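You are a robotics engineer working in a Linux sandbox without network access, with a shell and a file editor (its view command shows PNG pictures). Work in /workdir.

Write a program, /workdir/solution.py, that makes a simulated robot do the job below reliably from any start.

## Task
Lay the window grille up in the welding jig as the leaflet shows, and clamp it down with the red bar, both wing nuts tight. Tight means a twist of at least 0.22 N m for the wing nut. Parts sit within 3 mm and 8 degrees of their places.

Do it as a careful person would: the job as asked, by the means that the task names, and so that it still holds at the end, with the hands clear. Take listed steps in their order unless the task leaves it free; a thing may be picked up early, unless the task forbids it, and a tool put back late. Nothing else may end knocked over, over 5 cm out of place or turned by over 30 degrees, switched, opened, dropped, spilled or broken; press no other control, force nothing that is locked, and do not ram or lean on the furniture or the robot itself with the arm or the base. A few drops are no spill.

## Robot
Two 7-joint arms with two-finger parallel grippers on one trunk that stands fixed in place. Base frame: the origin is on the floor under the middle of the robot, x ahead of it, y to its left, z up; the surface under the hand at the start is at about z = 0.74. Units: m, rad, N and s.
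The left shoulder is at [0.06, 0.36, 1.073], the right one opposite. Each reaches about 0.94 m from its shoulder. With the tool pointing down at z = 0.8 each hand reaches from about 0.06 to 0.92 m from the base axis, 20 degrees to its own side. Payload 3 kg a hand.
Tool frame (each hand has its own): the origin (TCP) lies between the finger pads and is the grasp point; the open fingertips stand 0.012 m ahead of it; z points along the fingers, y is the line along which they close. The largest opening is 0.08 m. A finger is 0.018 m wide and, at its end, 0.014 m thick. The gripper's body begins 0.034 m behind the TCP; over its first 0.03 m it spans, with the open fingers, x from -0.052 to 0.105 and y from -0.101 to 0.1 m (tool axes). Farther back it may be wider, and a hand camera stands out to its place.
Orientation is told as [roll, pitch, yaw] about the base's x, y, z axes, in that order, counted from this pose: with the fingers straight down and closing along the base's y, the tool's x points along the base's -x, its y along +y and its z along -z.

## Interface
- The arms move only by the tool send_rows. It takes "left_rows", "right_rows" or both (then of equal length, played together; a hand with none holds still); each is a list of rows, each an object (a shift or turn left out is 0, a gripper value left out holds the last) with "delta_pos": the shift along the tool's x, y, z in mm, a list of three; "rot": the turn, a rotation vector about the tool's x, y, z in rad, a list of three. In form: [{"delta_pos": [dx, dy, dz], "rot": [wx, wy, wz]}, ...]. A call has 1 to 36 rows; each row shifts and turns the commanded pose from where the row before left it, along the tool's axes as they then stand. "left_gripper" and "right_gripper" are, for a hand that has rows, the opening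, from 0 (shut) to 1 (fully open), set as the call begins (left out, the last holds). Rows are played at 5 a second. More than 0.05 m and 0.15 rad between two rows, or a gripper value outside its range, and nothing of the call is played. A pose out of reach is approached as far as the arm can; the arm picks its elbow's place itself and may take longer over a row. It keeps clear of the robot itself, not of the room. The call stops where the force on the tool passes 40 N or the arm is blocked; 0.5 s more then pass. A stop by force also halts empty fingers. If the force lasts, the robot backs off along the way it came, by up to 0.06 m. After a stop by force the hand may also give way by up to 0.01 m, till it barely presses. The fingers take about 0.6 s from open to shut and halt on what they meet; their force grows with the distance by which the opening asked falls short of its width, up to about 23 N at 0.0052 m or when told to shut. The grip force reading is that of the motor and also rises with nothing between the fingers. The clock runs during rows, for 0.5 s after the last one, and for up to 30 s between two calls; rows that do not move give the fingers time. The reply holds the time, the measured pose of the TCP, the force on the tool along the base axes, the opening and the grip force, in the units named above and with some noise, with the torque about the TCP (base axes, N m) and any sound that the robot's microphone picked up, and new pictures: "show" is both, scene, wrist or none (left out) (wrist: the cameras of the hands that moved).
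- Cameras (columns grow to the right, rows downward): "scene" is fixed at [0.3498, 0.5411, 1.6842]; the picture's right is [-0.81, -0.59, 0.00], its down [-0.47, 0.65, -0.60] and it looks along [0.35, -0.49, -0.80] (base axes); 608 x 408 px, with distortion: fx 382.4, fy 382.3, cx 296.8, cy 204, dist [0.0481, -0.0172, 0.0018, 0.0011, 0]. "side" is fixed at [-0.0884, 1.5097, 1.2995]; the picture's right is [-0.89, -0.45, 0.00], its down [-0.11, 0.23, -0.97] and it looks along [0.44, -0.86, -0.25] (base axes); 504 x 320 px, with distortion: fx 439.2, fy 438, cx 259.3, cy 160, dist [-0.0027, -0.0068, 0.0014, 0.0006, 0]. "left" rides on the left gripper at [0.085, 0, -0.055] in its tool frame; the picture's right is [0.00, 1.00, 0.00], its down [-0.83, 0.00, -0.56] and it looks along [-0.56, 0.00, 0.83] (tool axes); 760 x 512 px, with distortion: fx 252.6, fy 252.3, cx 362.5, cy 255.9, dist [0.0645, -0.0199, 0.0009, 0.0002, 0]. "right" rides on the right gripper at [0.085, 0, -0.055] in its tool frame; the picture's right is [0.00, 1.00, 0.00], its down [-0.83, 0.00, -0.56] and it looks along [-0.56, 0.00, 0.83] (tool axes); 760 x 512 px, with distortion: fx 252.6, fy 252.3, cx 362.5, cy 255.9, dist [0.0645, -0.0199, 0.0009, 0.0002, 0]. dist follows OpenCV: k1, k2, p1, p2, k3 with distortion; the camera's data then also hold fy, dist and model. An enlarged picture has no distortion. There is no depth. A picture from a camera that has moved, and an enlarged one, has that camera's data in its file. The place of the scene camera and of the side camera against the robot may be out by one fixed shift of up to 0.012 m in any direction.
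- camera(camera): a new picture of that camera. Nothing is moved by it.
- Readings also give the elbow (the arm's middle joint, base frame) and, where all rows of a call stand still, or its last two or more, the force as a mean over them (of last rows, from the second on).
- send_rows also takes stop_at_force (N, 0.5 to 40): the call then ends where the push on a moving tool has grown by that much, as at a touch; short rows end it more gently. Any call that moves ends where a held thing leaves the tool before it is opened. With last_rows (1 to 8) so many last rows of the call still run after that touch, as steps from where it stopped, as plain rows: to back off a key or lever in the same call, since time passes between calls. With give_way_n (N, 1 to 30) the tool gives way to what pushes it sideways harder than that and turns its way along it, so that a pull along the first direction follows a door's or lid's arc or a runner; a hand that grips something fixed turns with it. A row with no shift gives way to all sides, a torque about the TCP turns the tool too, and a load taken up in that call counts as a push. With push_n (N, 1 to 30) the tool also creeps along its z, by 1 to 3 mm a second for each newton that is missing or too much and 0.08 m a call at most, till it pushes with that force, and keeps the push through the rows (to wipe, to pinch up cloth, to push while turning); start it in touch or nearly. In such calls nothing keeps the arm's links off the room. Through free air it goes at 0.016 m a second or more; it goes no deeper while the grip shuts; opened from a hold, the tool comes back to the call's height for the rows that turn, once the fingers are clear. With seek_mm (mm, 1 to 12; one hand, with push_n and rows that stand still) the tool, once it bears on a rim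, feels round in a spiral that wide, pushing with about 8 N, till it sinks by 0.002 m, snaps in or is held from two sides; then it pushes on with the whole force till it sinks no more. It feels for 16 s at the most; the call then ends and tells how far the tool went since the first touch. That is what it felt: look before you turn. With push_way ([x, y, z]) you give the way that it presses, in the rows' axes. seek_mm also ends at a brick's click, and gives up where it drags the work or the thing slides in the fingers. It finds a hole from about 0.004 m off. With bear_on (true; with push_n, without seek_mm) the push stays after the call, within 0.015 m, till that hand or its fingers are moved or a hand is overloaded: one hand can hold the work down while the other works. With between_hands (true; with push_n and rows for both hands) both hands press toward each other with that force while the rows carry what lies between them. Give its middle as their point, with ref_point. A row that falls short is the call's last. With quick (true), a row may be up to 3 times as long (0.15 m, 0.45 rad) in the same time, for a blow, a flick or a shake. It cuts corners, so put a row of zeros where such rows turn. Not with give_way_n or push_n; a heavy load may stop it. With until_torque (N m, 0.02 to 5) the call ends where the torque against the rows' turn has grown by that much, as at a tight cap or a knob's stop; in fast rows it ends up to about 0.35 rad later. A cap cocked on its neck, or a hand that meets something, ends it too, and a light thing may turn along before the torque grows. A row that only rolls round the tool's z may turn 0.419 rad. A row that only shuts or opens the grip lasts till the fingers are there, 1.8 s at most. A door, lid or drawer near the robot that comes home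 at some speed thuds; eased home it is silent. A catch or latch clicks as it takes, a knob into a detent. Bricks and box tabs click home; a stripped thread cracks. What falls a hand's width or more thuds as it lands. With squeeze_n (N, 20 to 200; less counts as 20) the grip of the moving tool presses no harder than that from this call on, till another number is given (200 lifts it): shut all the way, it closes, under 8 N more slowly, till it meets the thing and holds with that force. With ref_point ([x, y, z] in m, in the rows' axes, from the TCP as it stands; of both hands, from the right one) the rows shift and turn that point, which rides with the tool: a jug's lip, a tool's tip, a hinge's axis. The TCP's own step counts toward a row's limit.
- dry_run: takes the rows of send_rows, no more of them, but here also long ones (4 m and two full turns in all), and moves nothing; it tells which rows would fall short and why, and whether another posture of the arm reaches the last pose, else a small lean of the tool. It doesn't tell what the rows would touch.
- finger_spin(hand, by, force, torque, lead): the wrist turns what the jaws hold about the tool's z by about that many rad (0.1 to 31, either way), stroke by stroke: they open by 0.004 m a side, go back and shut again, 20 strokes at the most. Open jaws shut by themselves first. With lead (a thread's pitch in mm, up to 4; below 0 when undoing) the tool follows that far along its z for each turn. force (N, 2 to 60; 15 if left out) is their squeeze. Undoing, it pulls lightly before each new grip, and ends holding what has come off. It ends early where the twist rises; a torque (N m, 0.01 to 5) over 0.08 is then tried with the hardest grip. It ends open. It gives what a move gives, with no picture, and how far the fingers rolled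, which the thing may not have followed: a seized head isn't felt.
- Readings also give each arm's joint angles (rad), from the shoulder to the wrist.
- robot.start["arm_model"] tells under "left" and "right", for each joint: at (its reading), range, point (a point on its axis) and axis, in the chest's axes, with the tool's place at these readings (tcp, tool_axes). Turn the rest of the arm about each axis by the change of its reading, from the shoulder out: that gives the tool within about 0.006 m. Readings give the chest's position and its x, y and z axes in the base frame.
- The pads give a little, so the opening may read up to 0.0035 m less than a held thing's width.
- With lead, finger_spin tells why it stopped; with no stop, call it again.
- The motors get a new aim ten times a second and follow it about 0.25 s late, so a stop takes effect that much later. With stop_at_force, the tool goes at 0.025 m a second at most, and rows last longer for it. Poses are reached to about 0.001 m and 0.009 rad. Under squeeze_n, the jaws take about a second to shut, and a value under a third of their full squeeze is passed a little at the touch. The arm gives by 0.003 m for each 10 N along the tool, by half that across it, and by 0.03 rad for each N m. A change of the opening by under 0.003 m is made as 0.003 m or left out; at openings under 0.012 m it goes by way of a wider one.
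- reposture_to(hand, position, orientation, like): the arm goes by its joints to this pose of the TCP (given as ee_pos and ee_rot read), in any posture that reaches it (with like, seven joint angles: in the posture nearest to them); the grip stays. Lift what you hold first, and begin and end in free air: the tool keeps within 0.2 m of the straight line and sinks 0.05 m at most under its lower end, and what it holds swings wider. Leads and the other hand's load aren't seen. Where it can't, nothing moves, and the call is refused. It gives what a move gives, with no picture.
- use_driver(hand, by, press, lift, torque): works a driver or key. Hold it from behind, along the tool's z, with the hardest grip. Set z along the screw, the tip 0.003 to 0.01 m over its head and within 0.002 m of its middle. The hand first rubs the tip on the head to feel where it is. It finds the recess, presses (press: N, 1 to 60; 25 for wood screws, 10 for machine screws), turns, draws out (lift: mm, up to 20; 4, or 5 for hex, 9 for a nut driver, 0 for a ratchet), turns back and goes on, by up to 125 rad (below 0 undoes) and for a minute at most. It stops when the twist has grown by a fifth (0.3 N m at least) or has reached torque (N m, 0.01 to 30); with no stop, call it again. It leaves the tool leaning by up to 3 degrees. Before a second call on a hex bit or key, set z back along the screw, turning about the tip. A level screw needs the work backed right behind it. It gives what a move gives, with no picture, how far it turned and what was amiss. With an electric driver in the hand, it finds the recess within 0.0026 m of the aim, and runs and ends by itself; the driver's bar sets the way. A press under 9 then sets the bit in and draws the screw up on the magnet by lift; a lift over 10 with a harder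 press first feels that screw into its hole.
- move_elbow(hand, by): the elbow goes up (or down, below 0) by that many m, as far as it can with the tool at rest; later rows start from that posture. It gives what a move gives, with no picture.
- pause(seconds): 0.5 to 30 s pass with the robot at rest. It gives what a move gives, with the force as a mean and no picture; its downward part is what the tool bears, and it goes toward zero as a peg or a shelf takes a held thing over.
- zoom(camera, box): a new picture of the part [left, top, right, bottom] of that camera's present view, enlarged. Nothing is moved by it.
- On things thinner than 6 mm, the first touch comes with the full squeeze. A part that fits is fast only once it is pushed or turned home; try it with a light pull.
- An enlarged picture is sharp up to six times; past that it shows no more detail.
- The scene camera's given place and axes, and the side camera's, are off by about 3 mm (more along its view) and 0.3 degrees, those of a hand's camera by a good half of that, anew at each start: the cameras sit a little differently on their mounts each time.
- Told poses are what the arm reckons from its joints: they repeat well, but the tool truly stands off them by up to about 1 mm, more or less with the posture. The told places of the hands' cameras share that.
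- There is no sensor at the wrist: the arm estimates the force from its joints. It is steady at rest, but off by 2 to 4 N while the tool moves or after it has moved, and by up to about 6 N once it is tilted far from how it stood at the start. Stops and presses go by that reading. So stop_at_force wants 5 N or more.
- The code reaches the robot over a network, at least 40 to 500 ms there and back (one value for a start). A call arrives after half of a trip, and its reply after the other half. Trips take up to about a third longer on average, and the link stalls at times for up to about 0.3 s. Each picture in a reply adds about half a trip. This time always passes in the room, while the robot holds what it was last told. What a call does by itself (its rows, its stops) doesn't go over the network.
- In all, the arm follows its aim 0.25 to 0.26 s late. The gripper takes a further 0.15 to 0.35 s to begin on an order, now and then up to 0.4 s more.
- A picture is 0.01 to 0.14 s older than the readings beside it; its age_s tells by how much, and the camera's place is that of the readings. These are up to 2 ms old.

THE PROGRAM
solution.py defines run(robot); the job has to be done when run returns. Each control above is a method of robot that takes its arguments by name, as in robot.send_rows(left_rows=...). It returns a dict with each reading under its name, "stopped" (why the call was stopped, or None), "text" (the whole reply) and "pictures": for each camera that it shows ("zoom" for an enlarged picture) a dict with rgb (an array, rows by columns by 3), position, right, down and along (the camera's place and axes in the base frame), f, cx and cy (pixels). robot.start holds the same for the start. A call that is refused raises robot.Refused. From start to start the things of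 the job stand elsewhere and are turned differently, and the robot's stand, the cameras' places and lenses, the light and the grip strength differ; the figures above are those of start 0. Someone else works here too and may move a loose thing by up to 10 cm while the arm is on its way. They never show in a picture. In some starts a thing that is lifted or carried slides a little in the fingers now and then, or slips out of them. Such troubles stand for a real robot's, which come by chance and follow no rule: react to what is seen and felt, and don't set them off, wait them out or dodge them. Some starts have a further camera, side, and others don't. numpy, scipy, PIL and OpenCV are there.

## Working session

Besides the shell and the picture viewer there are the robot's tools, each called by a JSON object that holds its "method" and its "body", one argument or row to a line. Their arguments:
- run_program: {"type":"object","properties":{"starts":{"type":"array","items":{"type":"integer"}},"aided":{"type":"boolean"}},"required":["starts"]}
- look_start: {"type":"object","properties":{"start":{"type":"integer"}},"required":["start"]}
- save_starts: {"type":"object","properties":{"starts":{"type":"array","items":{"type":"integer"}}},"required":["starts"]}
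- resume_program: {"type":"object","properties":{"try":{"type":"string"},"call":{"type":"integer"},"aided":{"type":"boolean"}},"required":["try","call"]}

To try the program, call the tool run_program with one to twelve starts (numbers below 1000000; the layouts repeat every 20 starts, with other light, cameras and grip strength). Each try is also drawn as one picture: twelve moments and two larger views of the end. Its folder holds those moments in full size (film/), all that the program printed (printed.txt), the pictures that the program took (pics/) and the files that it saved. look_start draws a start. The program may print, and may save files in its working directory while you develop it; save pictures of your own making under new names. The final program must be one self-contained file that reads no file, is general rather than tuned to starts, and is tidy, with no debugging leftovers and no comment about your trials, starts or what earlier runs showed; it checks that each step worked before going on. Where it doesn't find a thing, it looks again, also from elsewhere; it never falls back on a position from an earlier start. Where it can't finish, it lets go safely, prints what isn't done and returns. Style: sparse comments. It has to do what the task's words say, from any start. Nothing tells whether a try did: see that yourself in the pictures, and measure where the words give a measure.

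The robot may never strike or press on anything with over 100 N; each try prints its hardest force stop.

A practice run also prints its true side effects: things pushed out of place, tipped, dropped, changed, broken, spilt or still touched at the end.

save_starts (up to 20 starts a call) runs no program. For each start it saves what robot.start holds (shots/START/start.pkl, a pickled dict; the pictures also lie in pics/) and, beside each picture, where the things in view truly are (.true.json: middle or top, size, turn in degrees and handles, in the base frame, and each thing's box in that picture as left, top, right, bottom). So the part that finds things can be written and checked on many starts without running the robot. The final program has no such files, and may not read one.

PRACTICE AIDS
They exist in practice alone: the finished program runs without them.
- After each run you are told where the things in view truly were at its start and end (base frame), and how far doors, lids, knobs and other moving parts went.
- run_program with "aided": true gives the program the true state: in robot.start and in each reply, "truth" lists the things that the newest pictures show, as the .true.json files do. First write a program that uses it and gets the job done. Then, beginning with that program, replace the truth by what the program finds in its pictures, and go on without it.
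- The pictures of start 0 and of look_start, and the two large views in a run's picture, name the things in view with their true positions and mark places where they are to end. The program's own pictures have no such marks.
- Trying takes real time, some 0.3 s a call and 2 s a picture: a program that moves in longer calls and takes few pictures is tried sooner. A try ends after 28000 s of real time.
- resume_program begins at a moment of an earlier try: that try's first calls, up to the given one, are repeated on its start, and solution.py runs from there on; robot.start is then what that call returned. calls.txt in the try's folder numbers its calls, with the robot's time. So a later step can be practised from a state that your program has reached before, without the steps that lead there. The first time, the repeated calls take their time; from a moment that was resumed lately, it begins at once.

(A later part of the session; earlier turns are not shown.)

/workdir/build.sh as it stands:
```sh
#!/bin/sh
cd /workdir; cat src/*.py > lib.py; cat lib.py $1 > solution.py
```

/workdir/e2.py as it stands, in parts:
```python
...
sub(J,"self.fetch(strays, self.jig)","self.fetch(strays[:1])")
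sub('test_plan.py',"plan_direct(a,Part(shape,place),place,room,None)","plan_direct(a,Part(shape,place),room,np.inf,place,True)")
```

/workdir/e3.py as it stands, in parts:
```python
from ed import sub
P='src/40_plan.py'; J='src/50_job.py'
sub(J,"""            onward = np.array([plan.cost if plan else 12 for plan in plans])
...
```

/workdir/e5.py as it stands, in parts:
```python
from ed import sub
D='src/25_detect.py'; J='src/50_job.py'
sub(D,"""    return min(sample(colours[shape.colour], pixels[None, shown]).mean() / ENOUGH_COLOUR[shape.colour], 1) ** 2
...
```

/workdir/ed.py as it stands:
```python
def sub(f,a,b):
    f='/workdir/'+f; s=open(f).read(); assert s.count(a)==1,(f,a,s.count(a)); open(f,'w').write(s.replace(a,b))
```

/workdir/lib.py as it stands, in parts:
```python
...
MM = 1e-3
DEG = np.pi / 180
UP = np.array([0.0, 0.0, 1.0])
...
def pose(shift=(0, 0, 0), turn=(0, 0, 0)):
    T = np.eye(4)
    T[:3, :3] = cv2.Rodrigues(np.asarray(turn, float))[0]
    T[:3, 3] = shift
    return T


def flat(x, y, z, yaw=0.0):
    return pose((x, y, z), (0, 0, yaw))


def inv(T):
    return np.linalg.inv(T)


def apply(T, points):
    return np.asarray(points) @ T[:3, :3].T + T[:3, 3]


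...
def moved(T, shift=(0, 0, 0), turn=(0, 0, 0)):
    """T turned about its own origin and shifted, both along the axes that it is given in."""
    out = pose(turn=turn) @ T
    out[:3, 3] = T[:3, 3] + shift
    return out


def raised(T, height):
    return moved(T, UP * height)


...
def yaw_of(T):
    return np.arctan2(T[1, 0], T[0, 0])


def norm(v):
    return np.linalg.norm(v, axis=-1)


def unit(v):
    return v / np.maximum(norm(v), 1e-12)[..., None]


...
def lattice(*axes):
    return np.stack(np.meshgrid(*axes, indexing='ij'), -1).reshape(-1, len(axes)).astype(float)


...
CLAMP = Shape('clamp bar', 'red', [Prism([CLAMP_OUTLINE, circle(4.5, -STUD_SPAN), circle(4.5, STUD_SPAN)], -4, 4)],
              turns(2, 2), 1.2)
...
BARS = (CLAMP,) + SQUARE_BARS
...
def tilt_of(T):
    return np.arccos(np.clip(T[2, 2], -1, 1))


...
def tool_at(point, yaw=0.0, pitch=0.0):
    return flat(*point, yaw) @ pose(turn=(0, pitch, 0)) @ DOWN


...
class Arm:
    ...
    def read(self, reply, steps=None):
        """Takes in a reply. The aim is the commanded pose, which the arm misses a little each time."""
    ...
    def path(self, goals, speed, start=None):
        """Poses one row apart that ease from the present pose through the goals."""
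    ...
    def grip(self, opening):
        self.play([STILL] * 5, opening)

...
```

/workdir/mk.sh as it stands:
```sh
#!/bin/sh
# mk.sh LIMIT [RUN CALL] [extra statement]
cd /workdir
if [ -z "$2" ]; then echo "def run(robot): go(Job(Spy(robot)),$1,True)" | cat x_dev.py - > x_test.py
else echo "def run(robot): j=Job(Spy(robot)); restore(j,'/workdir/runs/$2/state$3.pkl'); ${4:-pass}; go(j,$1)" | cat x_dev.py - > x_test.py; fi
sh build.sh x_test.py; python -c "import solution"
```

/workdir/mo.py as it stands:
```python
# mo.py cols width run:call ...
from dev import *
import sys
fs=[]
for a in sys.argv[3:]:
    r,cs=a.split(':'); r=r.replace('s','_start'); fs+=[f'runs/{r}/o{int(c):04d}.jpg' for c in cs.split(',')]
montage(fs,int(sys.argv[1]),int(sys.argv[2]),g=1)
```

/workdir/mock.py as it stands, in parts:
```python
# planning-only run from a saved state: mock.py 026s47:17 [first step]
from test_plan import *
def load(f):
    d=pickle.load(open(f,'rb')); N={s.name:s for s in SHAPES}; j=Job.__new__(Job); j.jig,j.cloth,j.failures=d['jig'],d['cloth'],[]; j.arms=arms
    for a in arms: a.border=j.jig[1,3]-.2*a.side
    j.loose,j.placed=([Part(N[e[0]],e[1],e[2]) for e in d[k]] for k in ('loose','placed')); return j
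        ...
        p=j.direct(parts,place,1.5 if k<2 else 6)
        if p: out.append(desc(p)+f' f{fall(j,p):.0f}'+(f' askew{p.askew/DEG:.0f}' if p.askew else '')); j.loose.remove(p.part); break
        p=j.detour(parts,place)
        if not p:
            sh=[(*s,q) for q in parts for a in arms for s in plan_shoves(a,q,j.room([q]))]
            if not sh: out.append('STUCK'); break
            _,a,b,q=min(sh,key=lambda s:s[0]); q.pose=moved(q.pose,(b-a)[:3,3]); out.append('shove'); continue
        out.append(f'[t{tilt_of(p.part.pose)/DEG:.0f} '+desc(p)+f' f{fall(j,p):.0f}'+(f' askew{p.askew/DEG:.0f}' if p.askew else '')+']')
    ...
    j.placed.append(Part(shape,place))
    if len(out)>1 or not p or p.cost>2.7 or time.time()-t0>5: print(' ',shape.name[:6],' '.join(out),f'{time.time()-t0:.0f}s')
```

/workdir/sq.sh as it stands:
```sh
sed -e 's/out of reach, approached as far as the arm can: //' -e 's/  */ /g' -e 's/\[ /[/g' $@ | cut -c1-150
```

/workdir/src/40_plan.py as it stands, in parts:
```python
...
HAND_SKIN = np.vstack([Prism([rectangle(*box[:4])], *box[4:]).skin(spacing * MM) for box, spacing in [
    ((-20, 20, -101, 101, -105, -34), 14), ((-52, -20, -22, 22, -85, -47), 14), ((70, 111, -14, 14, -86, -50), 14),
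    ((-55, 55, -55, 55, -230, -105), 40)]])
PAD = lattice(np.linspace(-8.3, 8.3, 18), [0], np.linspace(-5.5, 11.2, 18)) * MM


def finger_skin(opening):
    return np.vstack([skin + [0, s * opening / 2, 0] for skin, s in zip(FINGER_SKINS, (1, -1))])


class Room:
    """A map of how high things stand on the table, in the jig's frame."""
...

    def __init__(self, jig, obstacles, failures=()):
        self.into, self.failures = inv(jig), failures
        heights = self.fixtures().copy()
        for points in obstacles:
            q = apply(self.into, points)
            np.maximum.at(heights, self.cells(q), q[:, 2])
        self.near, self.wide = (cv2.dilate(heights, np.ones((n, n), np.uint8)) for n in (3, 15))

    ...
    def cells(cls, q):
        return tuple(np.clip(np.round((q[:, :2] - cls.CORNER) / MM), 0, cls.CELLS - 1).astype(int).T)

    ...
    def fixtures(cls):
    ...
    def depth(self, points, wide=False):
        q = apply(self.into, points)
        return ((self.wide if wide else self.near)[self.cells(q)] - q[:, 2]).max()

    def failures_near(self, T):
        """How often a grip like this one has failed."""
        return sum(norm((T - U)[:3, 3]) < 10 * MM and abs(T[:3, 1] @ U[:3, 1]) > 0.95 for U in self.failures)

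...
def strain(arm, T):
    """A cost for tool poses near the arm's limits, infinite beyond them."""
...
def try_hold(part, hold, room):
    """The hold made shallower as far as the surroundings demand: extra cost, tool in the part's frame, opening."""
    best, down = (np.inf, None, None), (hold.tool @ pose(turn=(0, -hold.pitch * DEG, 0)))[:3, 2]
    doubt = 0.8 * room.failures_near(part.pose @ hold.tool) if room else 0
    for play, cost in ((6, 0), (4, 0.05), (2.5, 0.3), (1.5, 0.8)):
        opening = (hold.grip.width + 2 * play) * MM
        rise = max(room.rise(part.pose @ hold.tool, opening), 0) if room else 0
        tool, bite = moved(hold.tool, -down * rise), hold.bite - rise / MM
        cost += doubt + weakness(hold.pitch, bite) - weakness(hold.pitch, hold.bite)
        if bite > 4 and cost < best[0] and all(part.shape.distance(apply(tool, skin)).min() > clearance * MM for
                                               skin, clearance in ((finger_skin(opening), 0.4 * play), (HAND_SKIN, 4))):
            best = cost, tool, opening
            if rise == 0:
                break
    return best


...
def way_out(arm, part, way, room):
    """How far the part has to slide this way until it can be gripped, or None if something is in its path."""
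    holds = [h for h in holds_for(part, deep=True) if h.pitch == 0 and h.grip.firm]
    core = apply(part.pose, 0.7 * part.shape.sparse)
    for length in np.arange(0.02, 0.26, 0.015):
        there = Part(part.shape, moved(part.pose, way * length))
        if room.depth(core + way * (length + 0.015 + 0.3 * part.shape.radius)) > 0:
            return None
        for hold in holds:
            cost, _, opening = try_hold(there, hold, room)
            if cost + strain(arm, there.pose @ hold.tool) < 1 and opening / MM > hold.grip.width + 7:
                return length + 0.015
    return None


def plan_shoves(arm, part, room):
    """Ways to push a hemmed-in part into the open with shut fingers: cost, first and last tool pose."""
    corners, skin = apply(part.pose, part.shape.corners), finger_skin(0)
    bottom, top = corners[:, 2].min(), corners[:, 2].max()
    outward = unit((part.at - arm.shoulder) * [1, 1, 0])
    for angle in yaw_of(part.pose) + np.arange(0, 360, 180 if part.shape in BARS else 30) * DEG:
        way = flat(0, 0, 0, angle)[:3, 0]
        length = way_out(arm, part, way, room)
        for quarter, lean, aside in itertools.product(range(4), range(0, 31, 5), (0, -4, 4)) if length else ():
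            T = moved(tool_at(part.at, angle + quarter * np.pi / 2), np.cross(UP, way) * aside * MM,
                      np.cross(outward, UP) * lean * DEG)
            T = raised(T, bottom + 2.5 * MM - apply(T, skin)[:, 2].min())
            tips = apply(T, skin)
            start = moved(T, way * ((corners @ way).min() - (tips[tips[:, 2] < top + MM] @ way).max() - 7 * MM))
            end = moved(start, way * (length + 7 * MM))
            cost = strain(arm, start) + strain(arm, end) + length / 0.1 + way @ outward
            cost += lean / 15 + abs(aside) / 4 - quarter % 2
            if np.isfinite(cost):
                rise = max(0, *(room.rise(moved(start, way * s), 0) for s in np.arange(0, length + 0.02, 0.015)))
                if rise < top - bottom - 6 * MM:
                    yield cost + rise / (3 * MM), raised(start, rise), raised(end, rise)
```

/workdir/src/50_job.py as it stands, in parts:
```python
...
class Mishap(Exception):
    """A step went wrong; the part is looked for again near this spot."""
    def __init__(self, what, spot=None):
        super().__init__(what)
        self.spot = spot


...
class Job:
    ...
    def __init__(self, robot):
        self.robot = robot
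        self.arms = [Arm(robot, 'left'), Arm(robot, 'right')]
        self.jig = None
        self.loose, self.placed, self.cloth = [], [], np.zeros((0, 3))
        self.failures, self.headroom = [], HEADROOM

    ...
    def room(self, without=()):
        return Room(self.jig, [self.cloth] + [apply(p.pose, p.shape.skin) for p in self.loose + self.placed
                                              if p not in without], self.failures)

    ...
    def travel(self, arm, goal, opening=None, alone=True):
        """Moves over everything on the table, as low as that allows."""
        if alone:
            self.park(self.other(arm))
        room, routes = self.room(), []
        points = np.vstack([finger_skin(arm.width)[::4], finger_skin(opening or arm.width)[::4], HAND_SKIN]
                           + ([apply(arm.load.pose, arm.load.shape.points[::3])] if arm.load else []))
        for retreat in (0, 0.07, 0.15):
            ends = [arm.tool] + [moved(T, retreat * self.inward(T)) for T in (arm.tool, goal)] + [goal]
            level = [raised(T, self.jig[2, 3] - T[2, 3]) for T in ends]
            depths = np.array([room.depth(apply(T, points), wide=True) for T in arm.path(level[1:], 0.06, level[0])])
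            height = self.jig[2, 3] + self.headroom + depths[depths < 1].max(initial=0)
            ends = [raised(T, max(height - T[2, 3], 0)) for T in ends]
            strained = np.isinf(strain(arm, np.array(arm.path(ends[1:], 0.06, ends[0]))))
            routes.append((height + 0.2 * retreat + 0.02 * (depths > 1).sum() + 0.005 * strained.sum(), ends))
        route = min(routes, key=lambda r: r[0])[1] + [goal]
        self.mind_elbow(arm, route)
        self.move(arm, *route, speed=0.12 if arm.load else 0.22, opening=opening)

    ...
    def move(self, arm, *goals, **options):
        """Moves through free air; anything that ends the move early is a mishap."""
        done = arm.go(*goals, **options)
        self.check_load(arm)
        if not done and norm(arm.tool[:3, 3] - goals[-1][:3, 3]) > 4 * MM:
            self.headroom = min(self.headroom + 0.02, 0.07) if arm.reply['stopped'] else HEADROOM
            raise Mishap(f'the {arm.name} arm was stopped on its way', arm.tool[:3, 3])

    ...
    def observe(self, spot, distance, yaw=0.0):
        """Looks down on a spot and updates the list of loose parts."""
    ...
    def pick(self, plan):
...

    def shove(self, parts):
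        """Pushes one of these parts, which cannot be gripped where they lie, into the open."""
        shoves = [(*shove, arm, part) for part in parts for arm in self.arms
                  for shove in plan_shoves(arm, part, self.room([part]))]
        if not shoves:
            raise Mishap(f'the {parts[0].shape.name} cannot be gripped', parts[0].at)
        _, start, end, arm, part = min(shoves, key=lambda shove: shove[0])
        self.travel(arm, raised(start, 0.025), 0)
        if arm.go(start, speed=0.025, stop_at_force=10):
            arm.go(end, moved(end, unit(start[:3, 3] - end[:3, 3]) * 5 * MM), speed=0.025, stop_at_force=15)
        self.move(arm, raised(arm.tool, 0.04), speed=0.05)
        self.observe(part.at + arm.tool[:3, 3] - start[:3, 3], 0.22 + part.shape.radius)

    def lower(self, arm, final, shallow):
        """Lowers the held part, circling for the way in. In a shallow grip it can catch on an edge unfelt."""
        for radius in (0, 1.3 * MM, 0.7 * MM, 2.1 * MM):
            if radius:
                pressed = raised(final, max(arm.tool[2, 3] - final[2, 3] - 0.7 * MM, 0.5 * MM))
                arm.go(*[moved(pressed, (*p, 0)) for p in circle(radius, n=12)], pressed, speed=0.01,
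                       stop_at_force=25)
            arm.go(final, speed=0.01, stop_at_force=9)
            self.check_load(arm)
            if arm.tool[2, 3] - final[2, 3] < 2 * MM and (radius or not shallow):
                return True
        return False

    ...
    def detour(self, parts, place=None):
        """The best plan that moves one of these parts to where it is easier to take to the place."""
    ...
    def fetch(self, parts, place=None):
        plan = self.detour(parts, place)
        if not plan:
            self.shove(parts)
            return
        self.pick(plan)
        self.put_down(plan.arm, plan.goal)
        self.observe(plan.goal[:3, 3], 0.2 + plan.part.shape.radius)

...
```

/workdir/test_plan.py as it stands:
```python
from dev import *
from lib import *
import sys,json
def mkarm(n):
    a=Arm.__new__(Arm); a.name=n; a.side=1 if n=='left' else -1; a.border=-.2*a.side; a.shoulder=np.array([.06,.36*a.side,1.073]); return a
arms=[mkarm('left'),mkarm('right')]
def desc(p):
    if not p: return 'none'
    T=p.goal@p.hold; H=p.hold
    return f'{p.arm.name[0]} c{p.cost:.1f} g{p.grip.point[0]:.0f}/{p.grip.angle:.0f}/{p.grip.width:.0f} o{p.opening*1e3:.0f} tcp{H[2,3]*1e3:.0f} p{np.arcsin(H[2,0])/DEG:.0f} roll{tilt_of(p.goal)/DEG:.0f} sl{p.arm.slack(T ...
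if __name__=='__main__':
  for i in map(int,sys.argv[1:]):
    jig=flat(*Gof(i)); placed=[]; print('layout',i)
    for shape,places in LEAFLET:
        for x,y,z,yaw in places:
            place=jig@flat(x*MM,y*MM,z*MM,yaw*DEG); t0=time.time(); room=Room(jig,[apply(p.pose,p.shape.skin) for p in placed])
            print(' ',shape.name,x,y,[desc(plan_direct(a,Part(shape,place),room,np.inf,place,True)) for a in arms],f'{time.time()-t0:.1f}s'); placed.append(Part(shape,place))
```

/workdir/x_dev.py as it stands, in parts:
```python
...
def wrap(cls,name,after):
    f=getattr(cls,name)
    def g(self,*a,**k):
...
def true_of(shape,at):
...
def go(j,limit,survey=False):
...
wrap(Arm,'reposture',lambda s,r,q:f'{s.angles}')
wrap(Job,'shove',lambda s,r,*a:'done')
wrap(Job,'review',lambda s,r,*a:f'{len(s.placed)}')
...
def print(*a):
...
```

View /workdir/v/a.png

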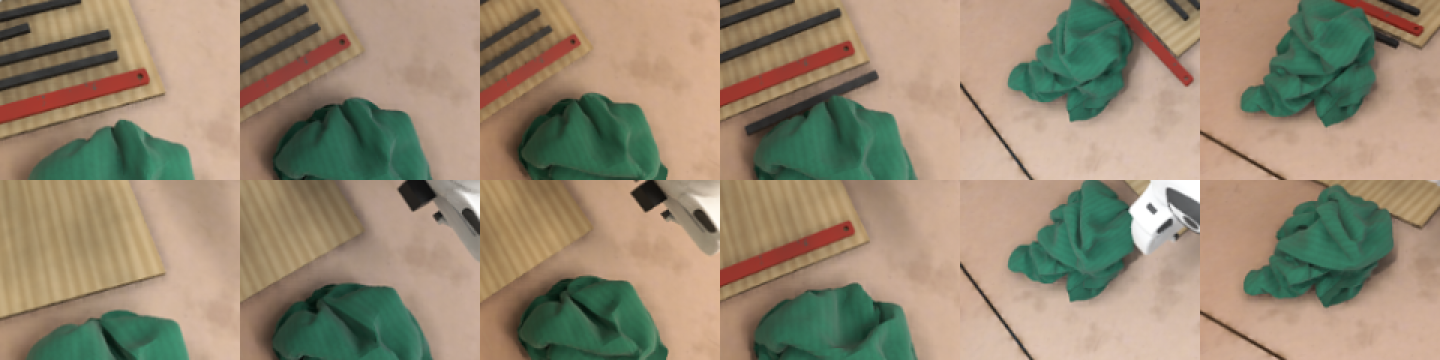

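```bash
cd /workdir && cat > e6.py <<'E'
from ed import sub
P='src/40_plan.py'; J='src/50_job.py'
sub(P,"""    \"\"\"A map of how high things stand on the table, in the jig's frame.\"\"\"""",
"""    \"\"\"A map of how high things stand on the table, in the jig's frame. The cloth is firm below and soft above.\"\"\"""")
sub(P,"""    def __init__(self, jig, obstacles, failures=()):
        self.into, self.failures = inv(jig), failures
        heights = self.fixtures().copy()
        for points in obstacles:
""","""    def __init__(self, jig, cloth, obstacles, failures):
        self.into, self.failures = inv(jig), failures
        heights, covered = self.fixtures().copy(), np.zeros(self.CELLS, np.uint8)
        covered[self.cells(apply(self.into, cloth))] = 1
        self.into_cloth = MM * cv2.distanceTransform(cv2.dilate(covered, np.ones((5, 5), np.uint8)), cv2.DIST_L2, 3)
        for points in [cloth, *obstacles]:
""")
sub(P,"""    def failures_near(""","""    def cloth_depth(self, points):
        q = apply(self.into, points)
        inside = self.into_cloth[self.cells(q)]
        return np.where(inside > 0, np.minimum(0.05 + 2 * inside, CLOTH_TOP) - q[:, 2], -1).max()

    def dent(self, T):
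        \"\"\"How far the hand reaches into the cloth from the side.\"\"\"
        q = apply(self.into @ T, HAND_SKIN)
        return (self.into_cloth[self.cells(q)] - np.maximum(q[:, 2] - 0.05, 0) / 2)[q[:, 2] < CLOTH_TOP].max(initial=0)

    def failures_near(""")
sub(P,"PAD = lattice(","CLOTH_TOP, SLIGHT_DENT = 0.13, 0.042\nPAD = lattice(")
sub(P,"""    doubt = 0.8 * room.failures_near(part.pose @ hold.tool) if room else 0
""","""    there = part.pose @ hold.tool
    doubt = 0.8 * room.failures_near(there) + max(room.dent(there) - SLIGHT_DENT, 0) / (5 * MM) if room else 0
""")
sub(P,"rise = max(room.rise(part.pose @ hold.tool, opening), 0) if room else 0","rise = max(room.rise(there, opening), 0) if room else 0")
sub(P,"""                rise = max(0, *(room.rise(moved(start, way * s), 0) for s in np.arange(0, length + 0.02, 0.015)))
                if rise < top - bottom - 6 * MM:
                    yield cost + rise / (3 * MM), raised""","""                path = [moved(start, way * s) for s in np.arange(0, length + 0.02, 0.015)]
                rise, dent = max(0, *(room.rise(U, 0) for U in path)), max(map(room.dent, path))
                if rise < top - bottom - 6 * MM and dent < 20 * MM:
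                    yield cost + (rise + dent) / (3 * MM), raised""")
sub(P,"""            if cost + strain(arm, there.pose @ hold.tool) < 1 and opening / MM > hold.grip.width + 7:""",
"""            T = there.pose @ hold.tool
            if cost + strain(arm, T) < 1 and opening / MM > hold.grip.width + 7 and room.dent(T) < SLIGHT_DENT / 2:""")
sub(J,"""        return Room(self.jig, [self.cloth] + [apply(p.pose, p.shape.skin) for p in self.loose + self.placed
                                              if p not in without], self.failures)""",
"""        obstacles = [apply(p.pose, p.shape.skin) for p in self.loose + self.placed if p not in without]
        return Room(self.jig, self.cloth, obstacles, self.failures)""")
sub(J,"""            depths = np.array([room.depth(apply(T, points), wide=True) for T in arm.path(level[1:], 0.06, level[0])])
""","""            swept = [apply(T, points) for T in arm.path(level[1:], 0.06, level[0])]
            depths = np.array([max(room.depth(q, wide=True), room.cloth_depth(q)) for q in swept])
""")
s=open(J).read(); a=s.index('    def shove('); b=s.index("        self.travel(arm, raised(start, 0.025), 0)")
s=s[:a]+'''    def shove(self, arm, part, start, end):
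        """Pushes a part that cannot be gripped where it lies into the open."""
'''+s[b:]
open(J,'w').write(s)
sub(J,"""        if not plan:
            self.shove(parts)
            return
        self.pick(plan)""","""        if not plan or self.room().dent(plan.part.pose @ plan.hold) > SLIGHT_DENT:
            shoves = [(cost, arm, part, *ends) for part in parts for arm in self.arms
                      for cost, *ends in plan_shoves(arm, part, self.room([part]))]
            if shoves:
                self.shove(*min(shoves, key=lambda shove: shove[0])[1:])
                return
        if not plan:
            raise Mishap(f'the {parts[0].shape.name} cannot be gripped', parts[0].at)
        self.pick(plan)""")
sub('test_plan.py',"Room(jig,[apply(p.pose,p.shape.skin) for p in placed])","Room(jig,np.zeros((0,3)),[apply(p.pose,p.shape.skin) for p in placed],[])")
sub('mock.py',"""        if not p:
            sh""","""        if not p or j.room().dent(p.part.pose@p.hold)>SLIGHT_DENT:
            sh""")
sub('mock.py',"out.append('shove')","out.append(f'shove{((b-a)[:2,3]*1e3).round()}c{_:.1f}')")
sub('mock.py',"if p: out.append(desc(p)+","if p: out.append(desc(p)+f' d{j.room().dent(p.part.pose@p.hold)*1e3:.0f}'+")
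sub('mock.py',"if len(out)>1 or not p or","if os.environ.get('BARS') and shape not in BARS: continue\n    if shape is CLAMP or len(out)>1 or not p or")
sub('mock.py',"from test_plan import *","from test_plan import *\nimport os")
E
python e6.py; sh build.sh; export OMP_NUM_THREADS=1 OPENBLAS_NUM_THREADS=1 BARS=1; (python mock.py 028s69:17 028s62:17 028s61:17 > /tmp/a.txt 2>&1 & python mock.py 026s47:17 026s53:17 028s76:17 > /tmp/b.txt 2>&1; wait; cat /tmp/a.txt /tmp/b.txt)
```

```text
== 028s69:17 18
  long r [t0 l c0.1 g0/90/12 o24 tcp7 p0 roll0 sl226 f0] r c4.6 g24/90/12 o24 tcp9 p-15 roll12 sl8 d0 f7 3s
  plain  [t0 l c0.1 g0/90/12 o24 tcp7 p-0 roll0 sl216 f0] r c0.5 g18/90/12 o24 tcp8 p10 roll0 sl49 d0 f0 3s
  plain  STUCK 3s
  clamp  l c2.3 g-42/90/22 o34 tcp9 p-0 roll0 sl26 d21 f0 0s
== 028s62:17 18
  long r [t11 l c2.5 g-42/90/12 o24 tcp11 p-5 roll0 sl306 f0] l c1.1 g-18/90/12 o24 tcp8 p5 roll0 sl124 d0 f6 2s
  clamp  l c2.3 g42/90/22 o34 tcp9 p-0 roll0 sl71 d22 f0 0s
== 028s61:17 18
  clamp  l c2.3 g42/90/22 o34 tcp9 p0 roll0 sl155 d36 f0 0s
== 026s47:17 18
  clamp  STUCK 1s
== 026s53:17 18
  long r STUCK 3s
  clamp  l c2.3 g42/90/22 o34 tcp9 p0 roll0 sl69 d38 f0 0s
== 028s76:17 18
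  long r l c4.7 g-24/90/12 o24 tcp9 p-15 roll12 sl7 d1 f7 1s
  clamp  l c2.3 g42/90/22 o34 tcp9 p-0 roll0 sl45 d38 f0 0s
```

```bash
cd /workdir && cat > e7.py <<'E'
from ed import sub
P='src/40_plan.py'; J='src/50_job.py'
sub(P,"""        for quarter, lean, aside in itertools.product(range(4), range(0, 31, 5), (0, -4, 4)) if length else ():
            T = moved(tool_at(part.at, angle + quarter * np.pi / 2), np.cross(UP, way) * aside * MM,
""","""        stances = itertools.product(range(4), range(0, 31, 5), (0, 12, 20), (0, -4, 4))
        for quarter, lean, pitch, aside in stances if length else ():
            T = moved(tool_at(part.at, angle + quarter * np.pi / 2, -pitch * DEG), np.cross(UP, way) * aside * MM,
""")
sub(P,"cost += lean / 15 + abs(aside) / 4","cost += (lean + pitch) / 15 + abs(aside) / 4")
sub(P,"dent < 20 * MM:\n                    yield cost + (rise + dent) / (3 * MM)","dent < SLIGHT_DENT:\n                    yield cost + rise / (3 * MM) + dent / (6 * MM)")
sub('mock.py',"c{_:.1f}')","c{_:.1f} d{max(j.room().dent(moved(a,(b-a)[:3,3]*s/9)) for s in range(10))*1e3:.0f} z{a[:3,2].round(2)} h{(apply(a,finger_skin(0))[:,2].min()-j.jig[2,3])*1e3:.0f}')")
E
python e7.py; sh build.sh; export OMP_NUM_THREADS=1 OPENBLAS_NUM_THREADS=1 BARS=1; (python mock.py 028s69:17 > /tmp/a.txt 2>&1 & python mock.py 026s47:17 026s53:17 > /tmp/b.txt 2>&1; wait; cat /tmp/a.txt /tmp/b.txt); cat > t.py <<'E'
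from mock import *
j=load('runs/026_start47/state371.pkl'); part=[p for p in j.loose if p.shape is CLAMP][0]; room=j.room([part]); print(apply(inv(j.jig),part.at),yaw_of(part.pose)/DEG,tilt_of(part.pose)/DEG)
p=j.detour([part]); print(desc(p),room.dent(part.pose@p.hold))
print([way_out(arms[0],part,s*part.pose[:3,0],room) for s in (1,-1)])
E
python t.py
```

```text
== 028s69:17 18
  long r [t0 l c0.1 g0/90/12 o24 tcp7 p0 roll0 sl226 f0] r c4.6 g24/90/12 o24 tcp9 p-15 roll12 sl8 d0 f7 4s
  plain  [t0 l c0.1 g0/90/12 o24 tcp7 p-0 roll0 sl216 f0] r c0.5 g18/90/12 o24 tcp8 p10 roll0 sl49 d0 f0 3s
  plain  STUCK 3s
  clamp  l c2.3 g-42/90/22 o34 tcp9 p-0 roll0 sl26 d21 f0 0s
== 026s47:17 18
  clamp  shove[-72.  -1.]c1.5 d7 z[-0.01  0.34 -0.94] h-14 l c2.3 g-42/90/22 o34 tcp9 p-0 roll0 sl70 d0 f0 2s
== 026s53:17 18
  long r shove[-147.   -4.]c3.4 d12 z[ 0.07  0.35 -0.93] h-14 l c1.1 g-18/90/12 o24 tcp8 p5 roll0 sl122 d0 f6 6s
  clamp  l c2.3 g42/90/22 o34 tcp9 p0 roll0 sl69 d38 f0 0s
[-0.06196482  0.44790365 -0.01220863] 0.9990794623407714 0.0003329224622229438Traceback (most recent call last):
  File "/workdir/t.py", line 3, in <module>
    p=j.detour([part]); print(desc(p),room.dent(part.pose@p.hold))
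                                                          ^^^^^^
AttributeError: 'NoneType' object has no attribute 'hold'
```

```bash
cd /workdir && cat > e8.py <<'E'
from ed import sub
P='src/40_plan.py'; J='src/50_job.py'
s=open(P).read(); a=s.index('def plan_shoves')
s=s[:a]+'''Shove = collections.namedtuple('Shove', 'cost arm part start end from_above')


def first_touch(part, T, way, from_above):
    """Where the tool, turned as in T, starts a shove: behind the part, or on top of its leading end."""
    corners, tips = apply(part.pose, part.shape.corners), apply(T, finger_skin(0))
    bottom, top, lowest = corners[:, 2].min(), corners[:, 2].max(), tips[:, 2].min()
    if from_above:
        body = apply(part.pose, part.shape.body)
        touch = body[norm(body - part.at - way * 0.7 * part.shape.radius).argmin()]
        return moved(T, np.r_[touch[:2] - tips[tips[:, 2] < lowest + 0.5 * MM, :2].mean(0), top - lowest])
    leading = (tips[tips[:, 2] < lowest + top - bottom] @ way).max()
    return moved(T, way * ((corners @ way).min() - leading - 7 * MM) + UP * (bottom + 2.5 * MM - lowest))


def plan_shoves(arm, part, room):
    """Ways to push or drag a hemmed-in part into the open with shut fingers."""
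    height = np.ptp(apply(part.pose, part.shape.corners)[:, 2])
    outward = unit((part.at - arm.shoulder) * [1, 1, 0])
    for angle in yaw_of(part.pose) + np.arange(0, 360, 180 if part.shape in BARS else 30) * DEG:
        way = flat(0, 0, 0, angle)[:3, 0]
        length = way_out(arm, part, way, room)
        stances = itertools.product(range(4), range(0, 41, 5), (0, 12, 20), (0, -4, 4, None)) if length else ()
        for quarter, lean, pitch, aside in stances:
            from_above, aside = aside is None, aside or 0
            T = moved(tool_at(part.at, angle + quarter * np.pi / 2, -pitch * DEG), np.cross(UP, way) * aside * MM,
                      np.cross(outward, UP) * lean * DEG)
            start = first_touch(part, T, way, from_above)
            path = [moved(start, way * s) for s in np.linspace(0, length + 7 * MM, int(length / 0.015) + 2)]
            cost = strain(arm, start) + strain(arm, path[-1]) + length / 0.1 + way @ outward + 3 * from_above
            cost += (lean + pitch) / 15 + abs(aside) / 4 - quarter % 2 + 2 * room.failures_near(start)
            spare = 0 if from_above else height - 6 * MM
            if np.isfinite(cost) and room.rise(start, 0) <= spare:
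                rise, dent = max(0, *(room.rise(U, 0) for U in path)), max(map(room.dent, path))
                if rise <= spare and dent < SLIGHT_DENT:
                    yield Shove(cost + rise / (3 * MM) + dent / (6 * MM), arm, part, raised(start, rise),
                                raised(path[-1], rise), from_above)
'''
open(P,'w').write(s)
sub(P,"def finger_skin(opening):","@functools.lru_cache(64)\ndef finger_skin(opening):")
s=open(J).read(); a=s.index('    def shove('); b=s.index("    def lower(")
s=s[:a]+'''    def shove(self, plan):
        """Slides a part that cannot be gripped where it lies into the open."""
        _, arm, part, start, end, from_above = plan
        shift = (end - start)[:3, 3]
        self.failures.append(start)
        self.travel(arm, raised(start, 0.025), 0)
        if from_above:
            arm.go(raised(start, -4 * MM), speed=0.01, stop_at_force=8)
            arm.go(moved(arm.tool, shift), speed=0.025, push_n=12, push_way=(-start[2, :3]).tolist())
            arm.read(arm.reply)
        elif arm.go(start, speed=0.025, stop_at_force=10):
            arm.go(end, moved(end, -unit(shift) * 5 * MM), speed=0.025, stop_at_force=15)
        self.move(arm, raised(arm.tool, 0.04), speed=0.05)
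        self.observe(part.at + arm.tool[:3, 3] - start[:3, 3], 0.22 + part.shape.radius)

'''+s[b:]
open(J,'w').write(s)
sub(J,"""            shoves = [(cost, arm, part, *ends) for part in parts for arm in self.arms
                      for cost, *ends in plan_shoves(arm, part, self.room([part]))]
            if shoves:
                self.shove(*min(shoves, key=lambda shove: shove[0])[1:])""","""            shoves = [s for part in parts for arm in self.arms for s in plan_shoves(arm, part, self.room([part]))]
            if shoves:
                self.shove(min(shoves, key=lambda shove: shove.cost))""")
sub('mock.py',"sh=[(*s,q) for","sh=[(s.cost,s.start,s.end,q) for")
sub('x_dev.py',"wrap(Job,'shove',lambda s,r,*a:'done')","wrap(Job,'shove',lambda s,r,p:f'c{p.cost:.1f} above {p.from_above} {(p.end-p.start)[:3,3]*1e3} '+true_of(p.part.shape,p.end[:3,3]))")
E
python e8.py; sh mk.sh 12 028_start69 94 "j.fill(*j.open_places()[0]); return"; export OMP_NUM_THREADS=1 OPENBLAS_NUM_THREADS=1 BARS=1; python mock.py 028s69:94 026s53:17
```

```text
== 028s69:94 15
  plain  shove[-177.    1.]c5.6 d7 z[ 0.    0.34 -0.94] h-4 l c0.5 g-18/90/12 o24 tcp8 p10 roll0 sl32 d0 f0 4s
  clamp  l c2.3 g-42/90/22 o34 tcp9 p-0 roll0 sl26 d21 f0 0s
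== 026s53:17 18
  long r shove[-147.   -4.]c3.5 d12 z[ 0.07  0.35 -0.93] h-14 l c1.1 g-18/90/12 o24 tcp8 p5 roll0 sl122 d0 f6 4s
  clamp  l c2.3 g42/90/22 o34 tcp9 p0 roll0 sl69 d38 f0 0s
```

{"method": "resume_program", "body": {
  "try": "028_start69",
  "call": 94,
  "aided": true
}}

```text
start 69: the program ran to its end; ended at 334 s after 25 calls; force stops 0; side effects: none; picture: runs/029_start69/film.png
truly, at the start (base frame, m): long rail middle [0.746, 0.294, 0.756], turned 95.0 degrees; long rail middle [0.775, 0.337, 0.756], turned -90.0 degrees; plain bar middle [0.775, 0.229, 0.756], turned -90.0 degrees; plain bar middle [0.8, 0.419, 0.746], turned -90.0 degrees; twisted bar middle [0.775, 0.157, 0.756], turned -90.0 degrees; twisted bar middle [0.775, 0.193, 0.756], turned -90.0 degrees; iron scroll middle [0.873, -0.235, 0.756], turned -90.0 degrees; iron scroll middle [0.912, -0.342, 0.756], turned 128.0 degrees; iron scroll middle [0.907, -0.463, 0.754], turned 4.0 degrees; iron scroll middle [0.759, -0.235, 0.756], turned -90.0 degrees; iron ring middle [0.773, -0.321, 0.756], turned -90.0 degrees; iron ring middle [0.806, -0.444, 0.756], turned 15.0 degrees; brass diamond middle [0.551, -0.152, 0.746], turned -112.0 degrees; brass spear tip middle [0.606, -0.376, 0.751], turned -16.0 degrees; brass spear tip middle [0.569, -0.238, 0.746], turned 114.0 degrees; clamp bar middle [0.775, 0.377, 0.754], turned -90.0 degrees
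truly, at the end (base frame, m): long rail middle [0.666, -0.025, 0.762], turned 0.0 degrees; long rail middle [0.848, -0.025, 0.762], turned 180.0 degrees; plain bar middle [0.756, -0.128, 0.762], turned 90.0 degrees; plain bar middle [0.756, 0.078, 0.762], turned -90.0 degrees; twisted bar middle [0.775, 0.157, 0.756], turned -90.0 degrees; twisted bar middle [0.775, 0.193, 0.756], turned -90.0 degrees; iron scroll middle [0.873, -0.235, 0.756], turned -90.0 degrees; iron scroll middle [0.912, -0.342, 0.756], turned 128.0 degrees; iron scroll middle [0.907, -0.463, 0.754], turned 4.0 degrees; iron scroll middle [0.759, -0.235, 0.756], turned -90.0 degrees; iron ring middle [0.773, -0.321, 0.756], turned -90.0 degrees; iron ring middle [0.806, -0.444, 0.756], turned 15.0 degrees; brass diamond middle [0.551, -0.152, 0.746], turned -112.0 degrees; brass spear tip middle [0.606, -0.376, 0.751], turned -16.0 degrees; brass spear tip middle [0.569, -0.238, 0.746], turned 114.0 degrees; clamp bar middle [0.775, 0.377, 0.754], turned -90.0 degrees
```

```bash
cd /workdir && ./sq.sh runs/029*/log.txt; head -9 runs/029*/full.txt | cut -c1-120
```

```text
#96 == 3 plain bar cpu1
 #99 ! ['stopped in row 16 (left hand): touch']
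 #104 observe cl90 pl98 tw91 tw90 sc92 sc94 sc91 sc87/t12 ri93 ri90 di88 sp96/t36 sp97 wi81 wi78
 #104 shove c5.6 above True [-177. 0.9 0. ] true [0.625, 0.419, 0.746] y-90.0 t0
 #104 pick l c0.9 at[623.3 419.5 743.7] t0 g-24/90/12 o24 tcp9 p10 roll0 sl38 to [756.7 79.2]
 #106 again 0.86 [0.5 -0.1 -0.1][0. -0. -0.1] true [0.625, 0.419, 0.746] y-90.0 t0
 #109 grip 11.7
 #112 track 0.82 [-1.1 -0. -2.8][0.1 4.6 0. ]
 #112 track 1.00 [0.4 0. -0. ][0. 0. 0.]
 #115 lower True [-0.2 -0.2 -0.3][0.2 0. -0. ] F[-0.8 -1.3 -0.7] w11.7 partz 5.7
 #119 track 0.91 [-0.6 -0.1 -0. ][-0. 0. -0.]
 #119 track 0.70 [-0.7 -2. -4.5][12.8 -0.9 0.1]
 #119 inspect 0.6 0.91 [-0.6 -0.1 -0. ][-0. 0. -0.] true [0.756, 0.078, 0.762] y-90.0 t0
97 send_rows r 263.7 [0.4798, -0.4638, 0.9549] [0.0, -0.005, 0.002] [0.9, -0.3, 0.3] [0.09, 0.1, -0.11] 0.0799 [-0.124, 
98 send_rows l 268.3 [0.7411, 0.4222, 0.7902] [-0.007, -0.349, 1.569] [0.1, -0.7, -0.4] [0.02, 0.11, -0.07] 0.0 [0.332, 
99 send_rows l 272.6 [0.741, 0.4222, 0.7666] [-0.007, -0.349, 1.569] [1.3, -1.7, 0.7] [0.11, 0.1, 0.1] 0.0 [0.321, 0.908
100 send_rows l 280.8 [0.5687, 0.4223, 0.7663] [-0.007, -0.351, 1.571] [2.9, 0.5, 11.0] [0.25, 0.16, -0.13] 0.0 [0.543, 
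101 send_rows l 282.4 [0.5676, 0.4224, 0.7666] [-0.008, -0.349, 1.571] [5.8, 0.3, 12.8] [0.21, 0.13, -0.12] 0.0 [0.546, 
102 send_rows l 284.9 [0.5647, 0.4222, 0.8006] [-0.007, -0.349, 1.571] [0.0, -2.0, -1.4] [0.07, -0.1, -0.26] 0.0 [0.6, 0
103 send_rows l 290.3 [0.6851, 0.4245, 0.9743] [-0.003, 0.337, 0.106] [-2.0, -1.5, 0.7] [-0.03, -0.3, -0.09] 0.0797 [0.1
105 send_rows l 298.4 [0.5992, 0.4187, 0.785] [-0.002, 0.182, -0.004] [0.0, -1.6, 1.4] [0.23, -0.09, 0.11] 0.023 [0.129,
107 send_rows l 301.2 [0.5996, 0.4186, 0.7707] [-0.002, 0.183, -0.004] [-0.2, -1.9, 1.4] [0.17, -0.2, 0.02] 0.023 [0.122
```

```bash
cd /workdir; tail -32 runs/028_start62/log.txt | ./sq.sh | grep -v track | tail -12; sed -n 5,12p runs/028_start61/log.txt | ./sq.sh; ls runs/028_start62/o03[12]*.jpg runs/028_start62/pics | tail -14 | tr '\n' ' '; python mo.py 2 600 028s62:324,326 028s61:26
```

```text
 #300 reposture [0.2 -0.3 -0.4 2.6 -0.1 0.8 -0. ]
 #302 again 0.99 [-1.2 0.8 -0.1][0. -0. 0.5] true [0.44, -0.156, 0.746] y-19.0 t0
 #305 grip 20.1
 #308 register 0.89 n270 [-1.3 0.8 0. ][0. 0. -0.1]
 #315 lower True [0.5 -0.5 0.2][-0.3 -0.1 -0.1] F[2. 0.5 -0.4] w20.1 partz 9.0
 #319 register 0.79 n252 [0.5 -0.2 1.5][0. 0. 0.1]
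 #319 inspect 0.6 0.80 [-0.5 -0.1 -0. ][-0. 0. -0.5] true [0.823, 0.01, 0.762] y-90.0 t0
 #324 inspect inf 0.64 [-0.6 -0.3 3. ][12.2 1.4 0.3] true [0.707, -0.06, 0.762] y-90.0 t0
 #326 inspect inf 0.73 [-0.9 -0.3 3. ][12. -0.3 -0.1] true [0.706, 0.01, 0.762] y-90.0 t0
 #326 review 13
#326 == 13 twisted bar cpu71
UNFINISHED 326 Unfinished('the place of a twisted bar cannot be reached') 
 #17 pick l c1.1 at[674.9 436.3 754.3] t0 g-18/90/12 o24 tcp8 p5 roll0 sl55 to [748.3 73.7]
 #20 again 0.74 [-9.8 -3. 0. ][0. -0. -0.1] true [0.645, 0.435, 0.756] y-90.0 t0
 #23 grip 11.9
 #26 track 0.77 [0.1 5.2 -2.7][2.9 0. -0. ]
 #26 track 0.80 [0. 1.2 -0. ][0. 0. -0.1]
the long rail does not lie in the fingers as it should; trying again
 #32 observe cl89 lo96 lo75 pl94 pl83 tw97 tw96 sc89 sc90 sc85 sc81 ri91 ri77 di89 sp95 sp84 wi77/t123 wi64
 #32 pick l c1.1 at[443.9 90.9 744.1] t0 g-18/90/12 o24 tcp8 p5 roll0 sl55 to [748.3 73.7]
349_zoom.json 349_zoom.png 355_zoom.json 355_zoom.png 357_zoom.json 357_zoom.png 366_zoom.json 366_zoom.png 370_zoom.json 370_zoom.png 372_zoom.json 372_zoom.png 374_zoom.json 374_zoom.png 
```

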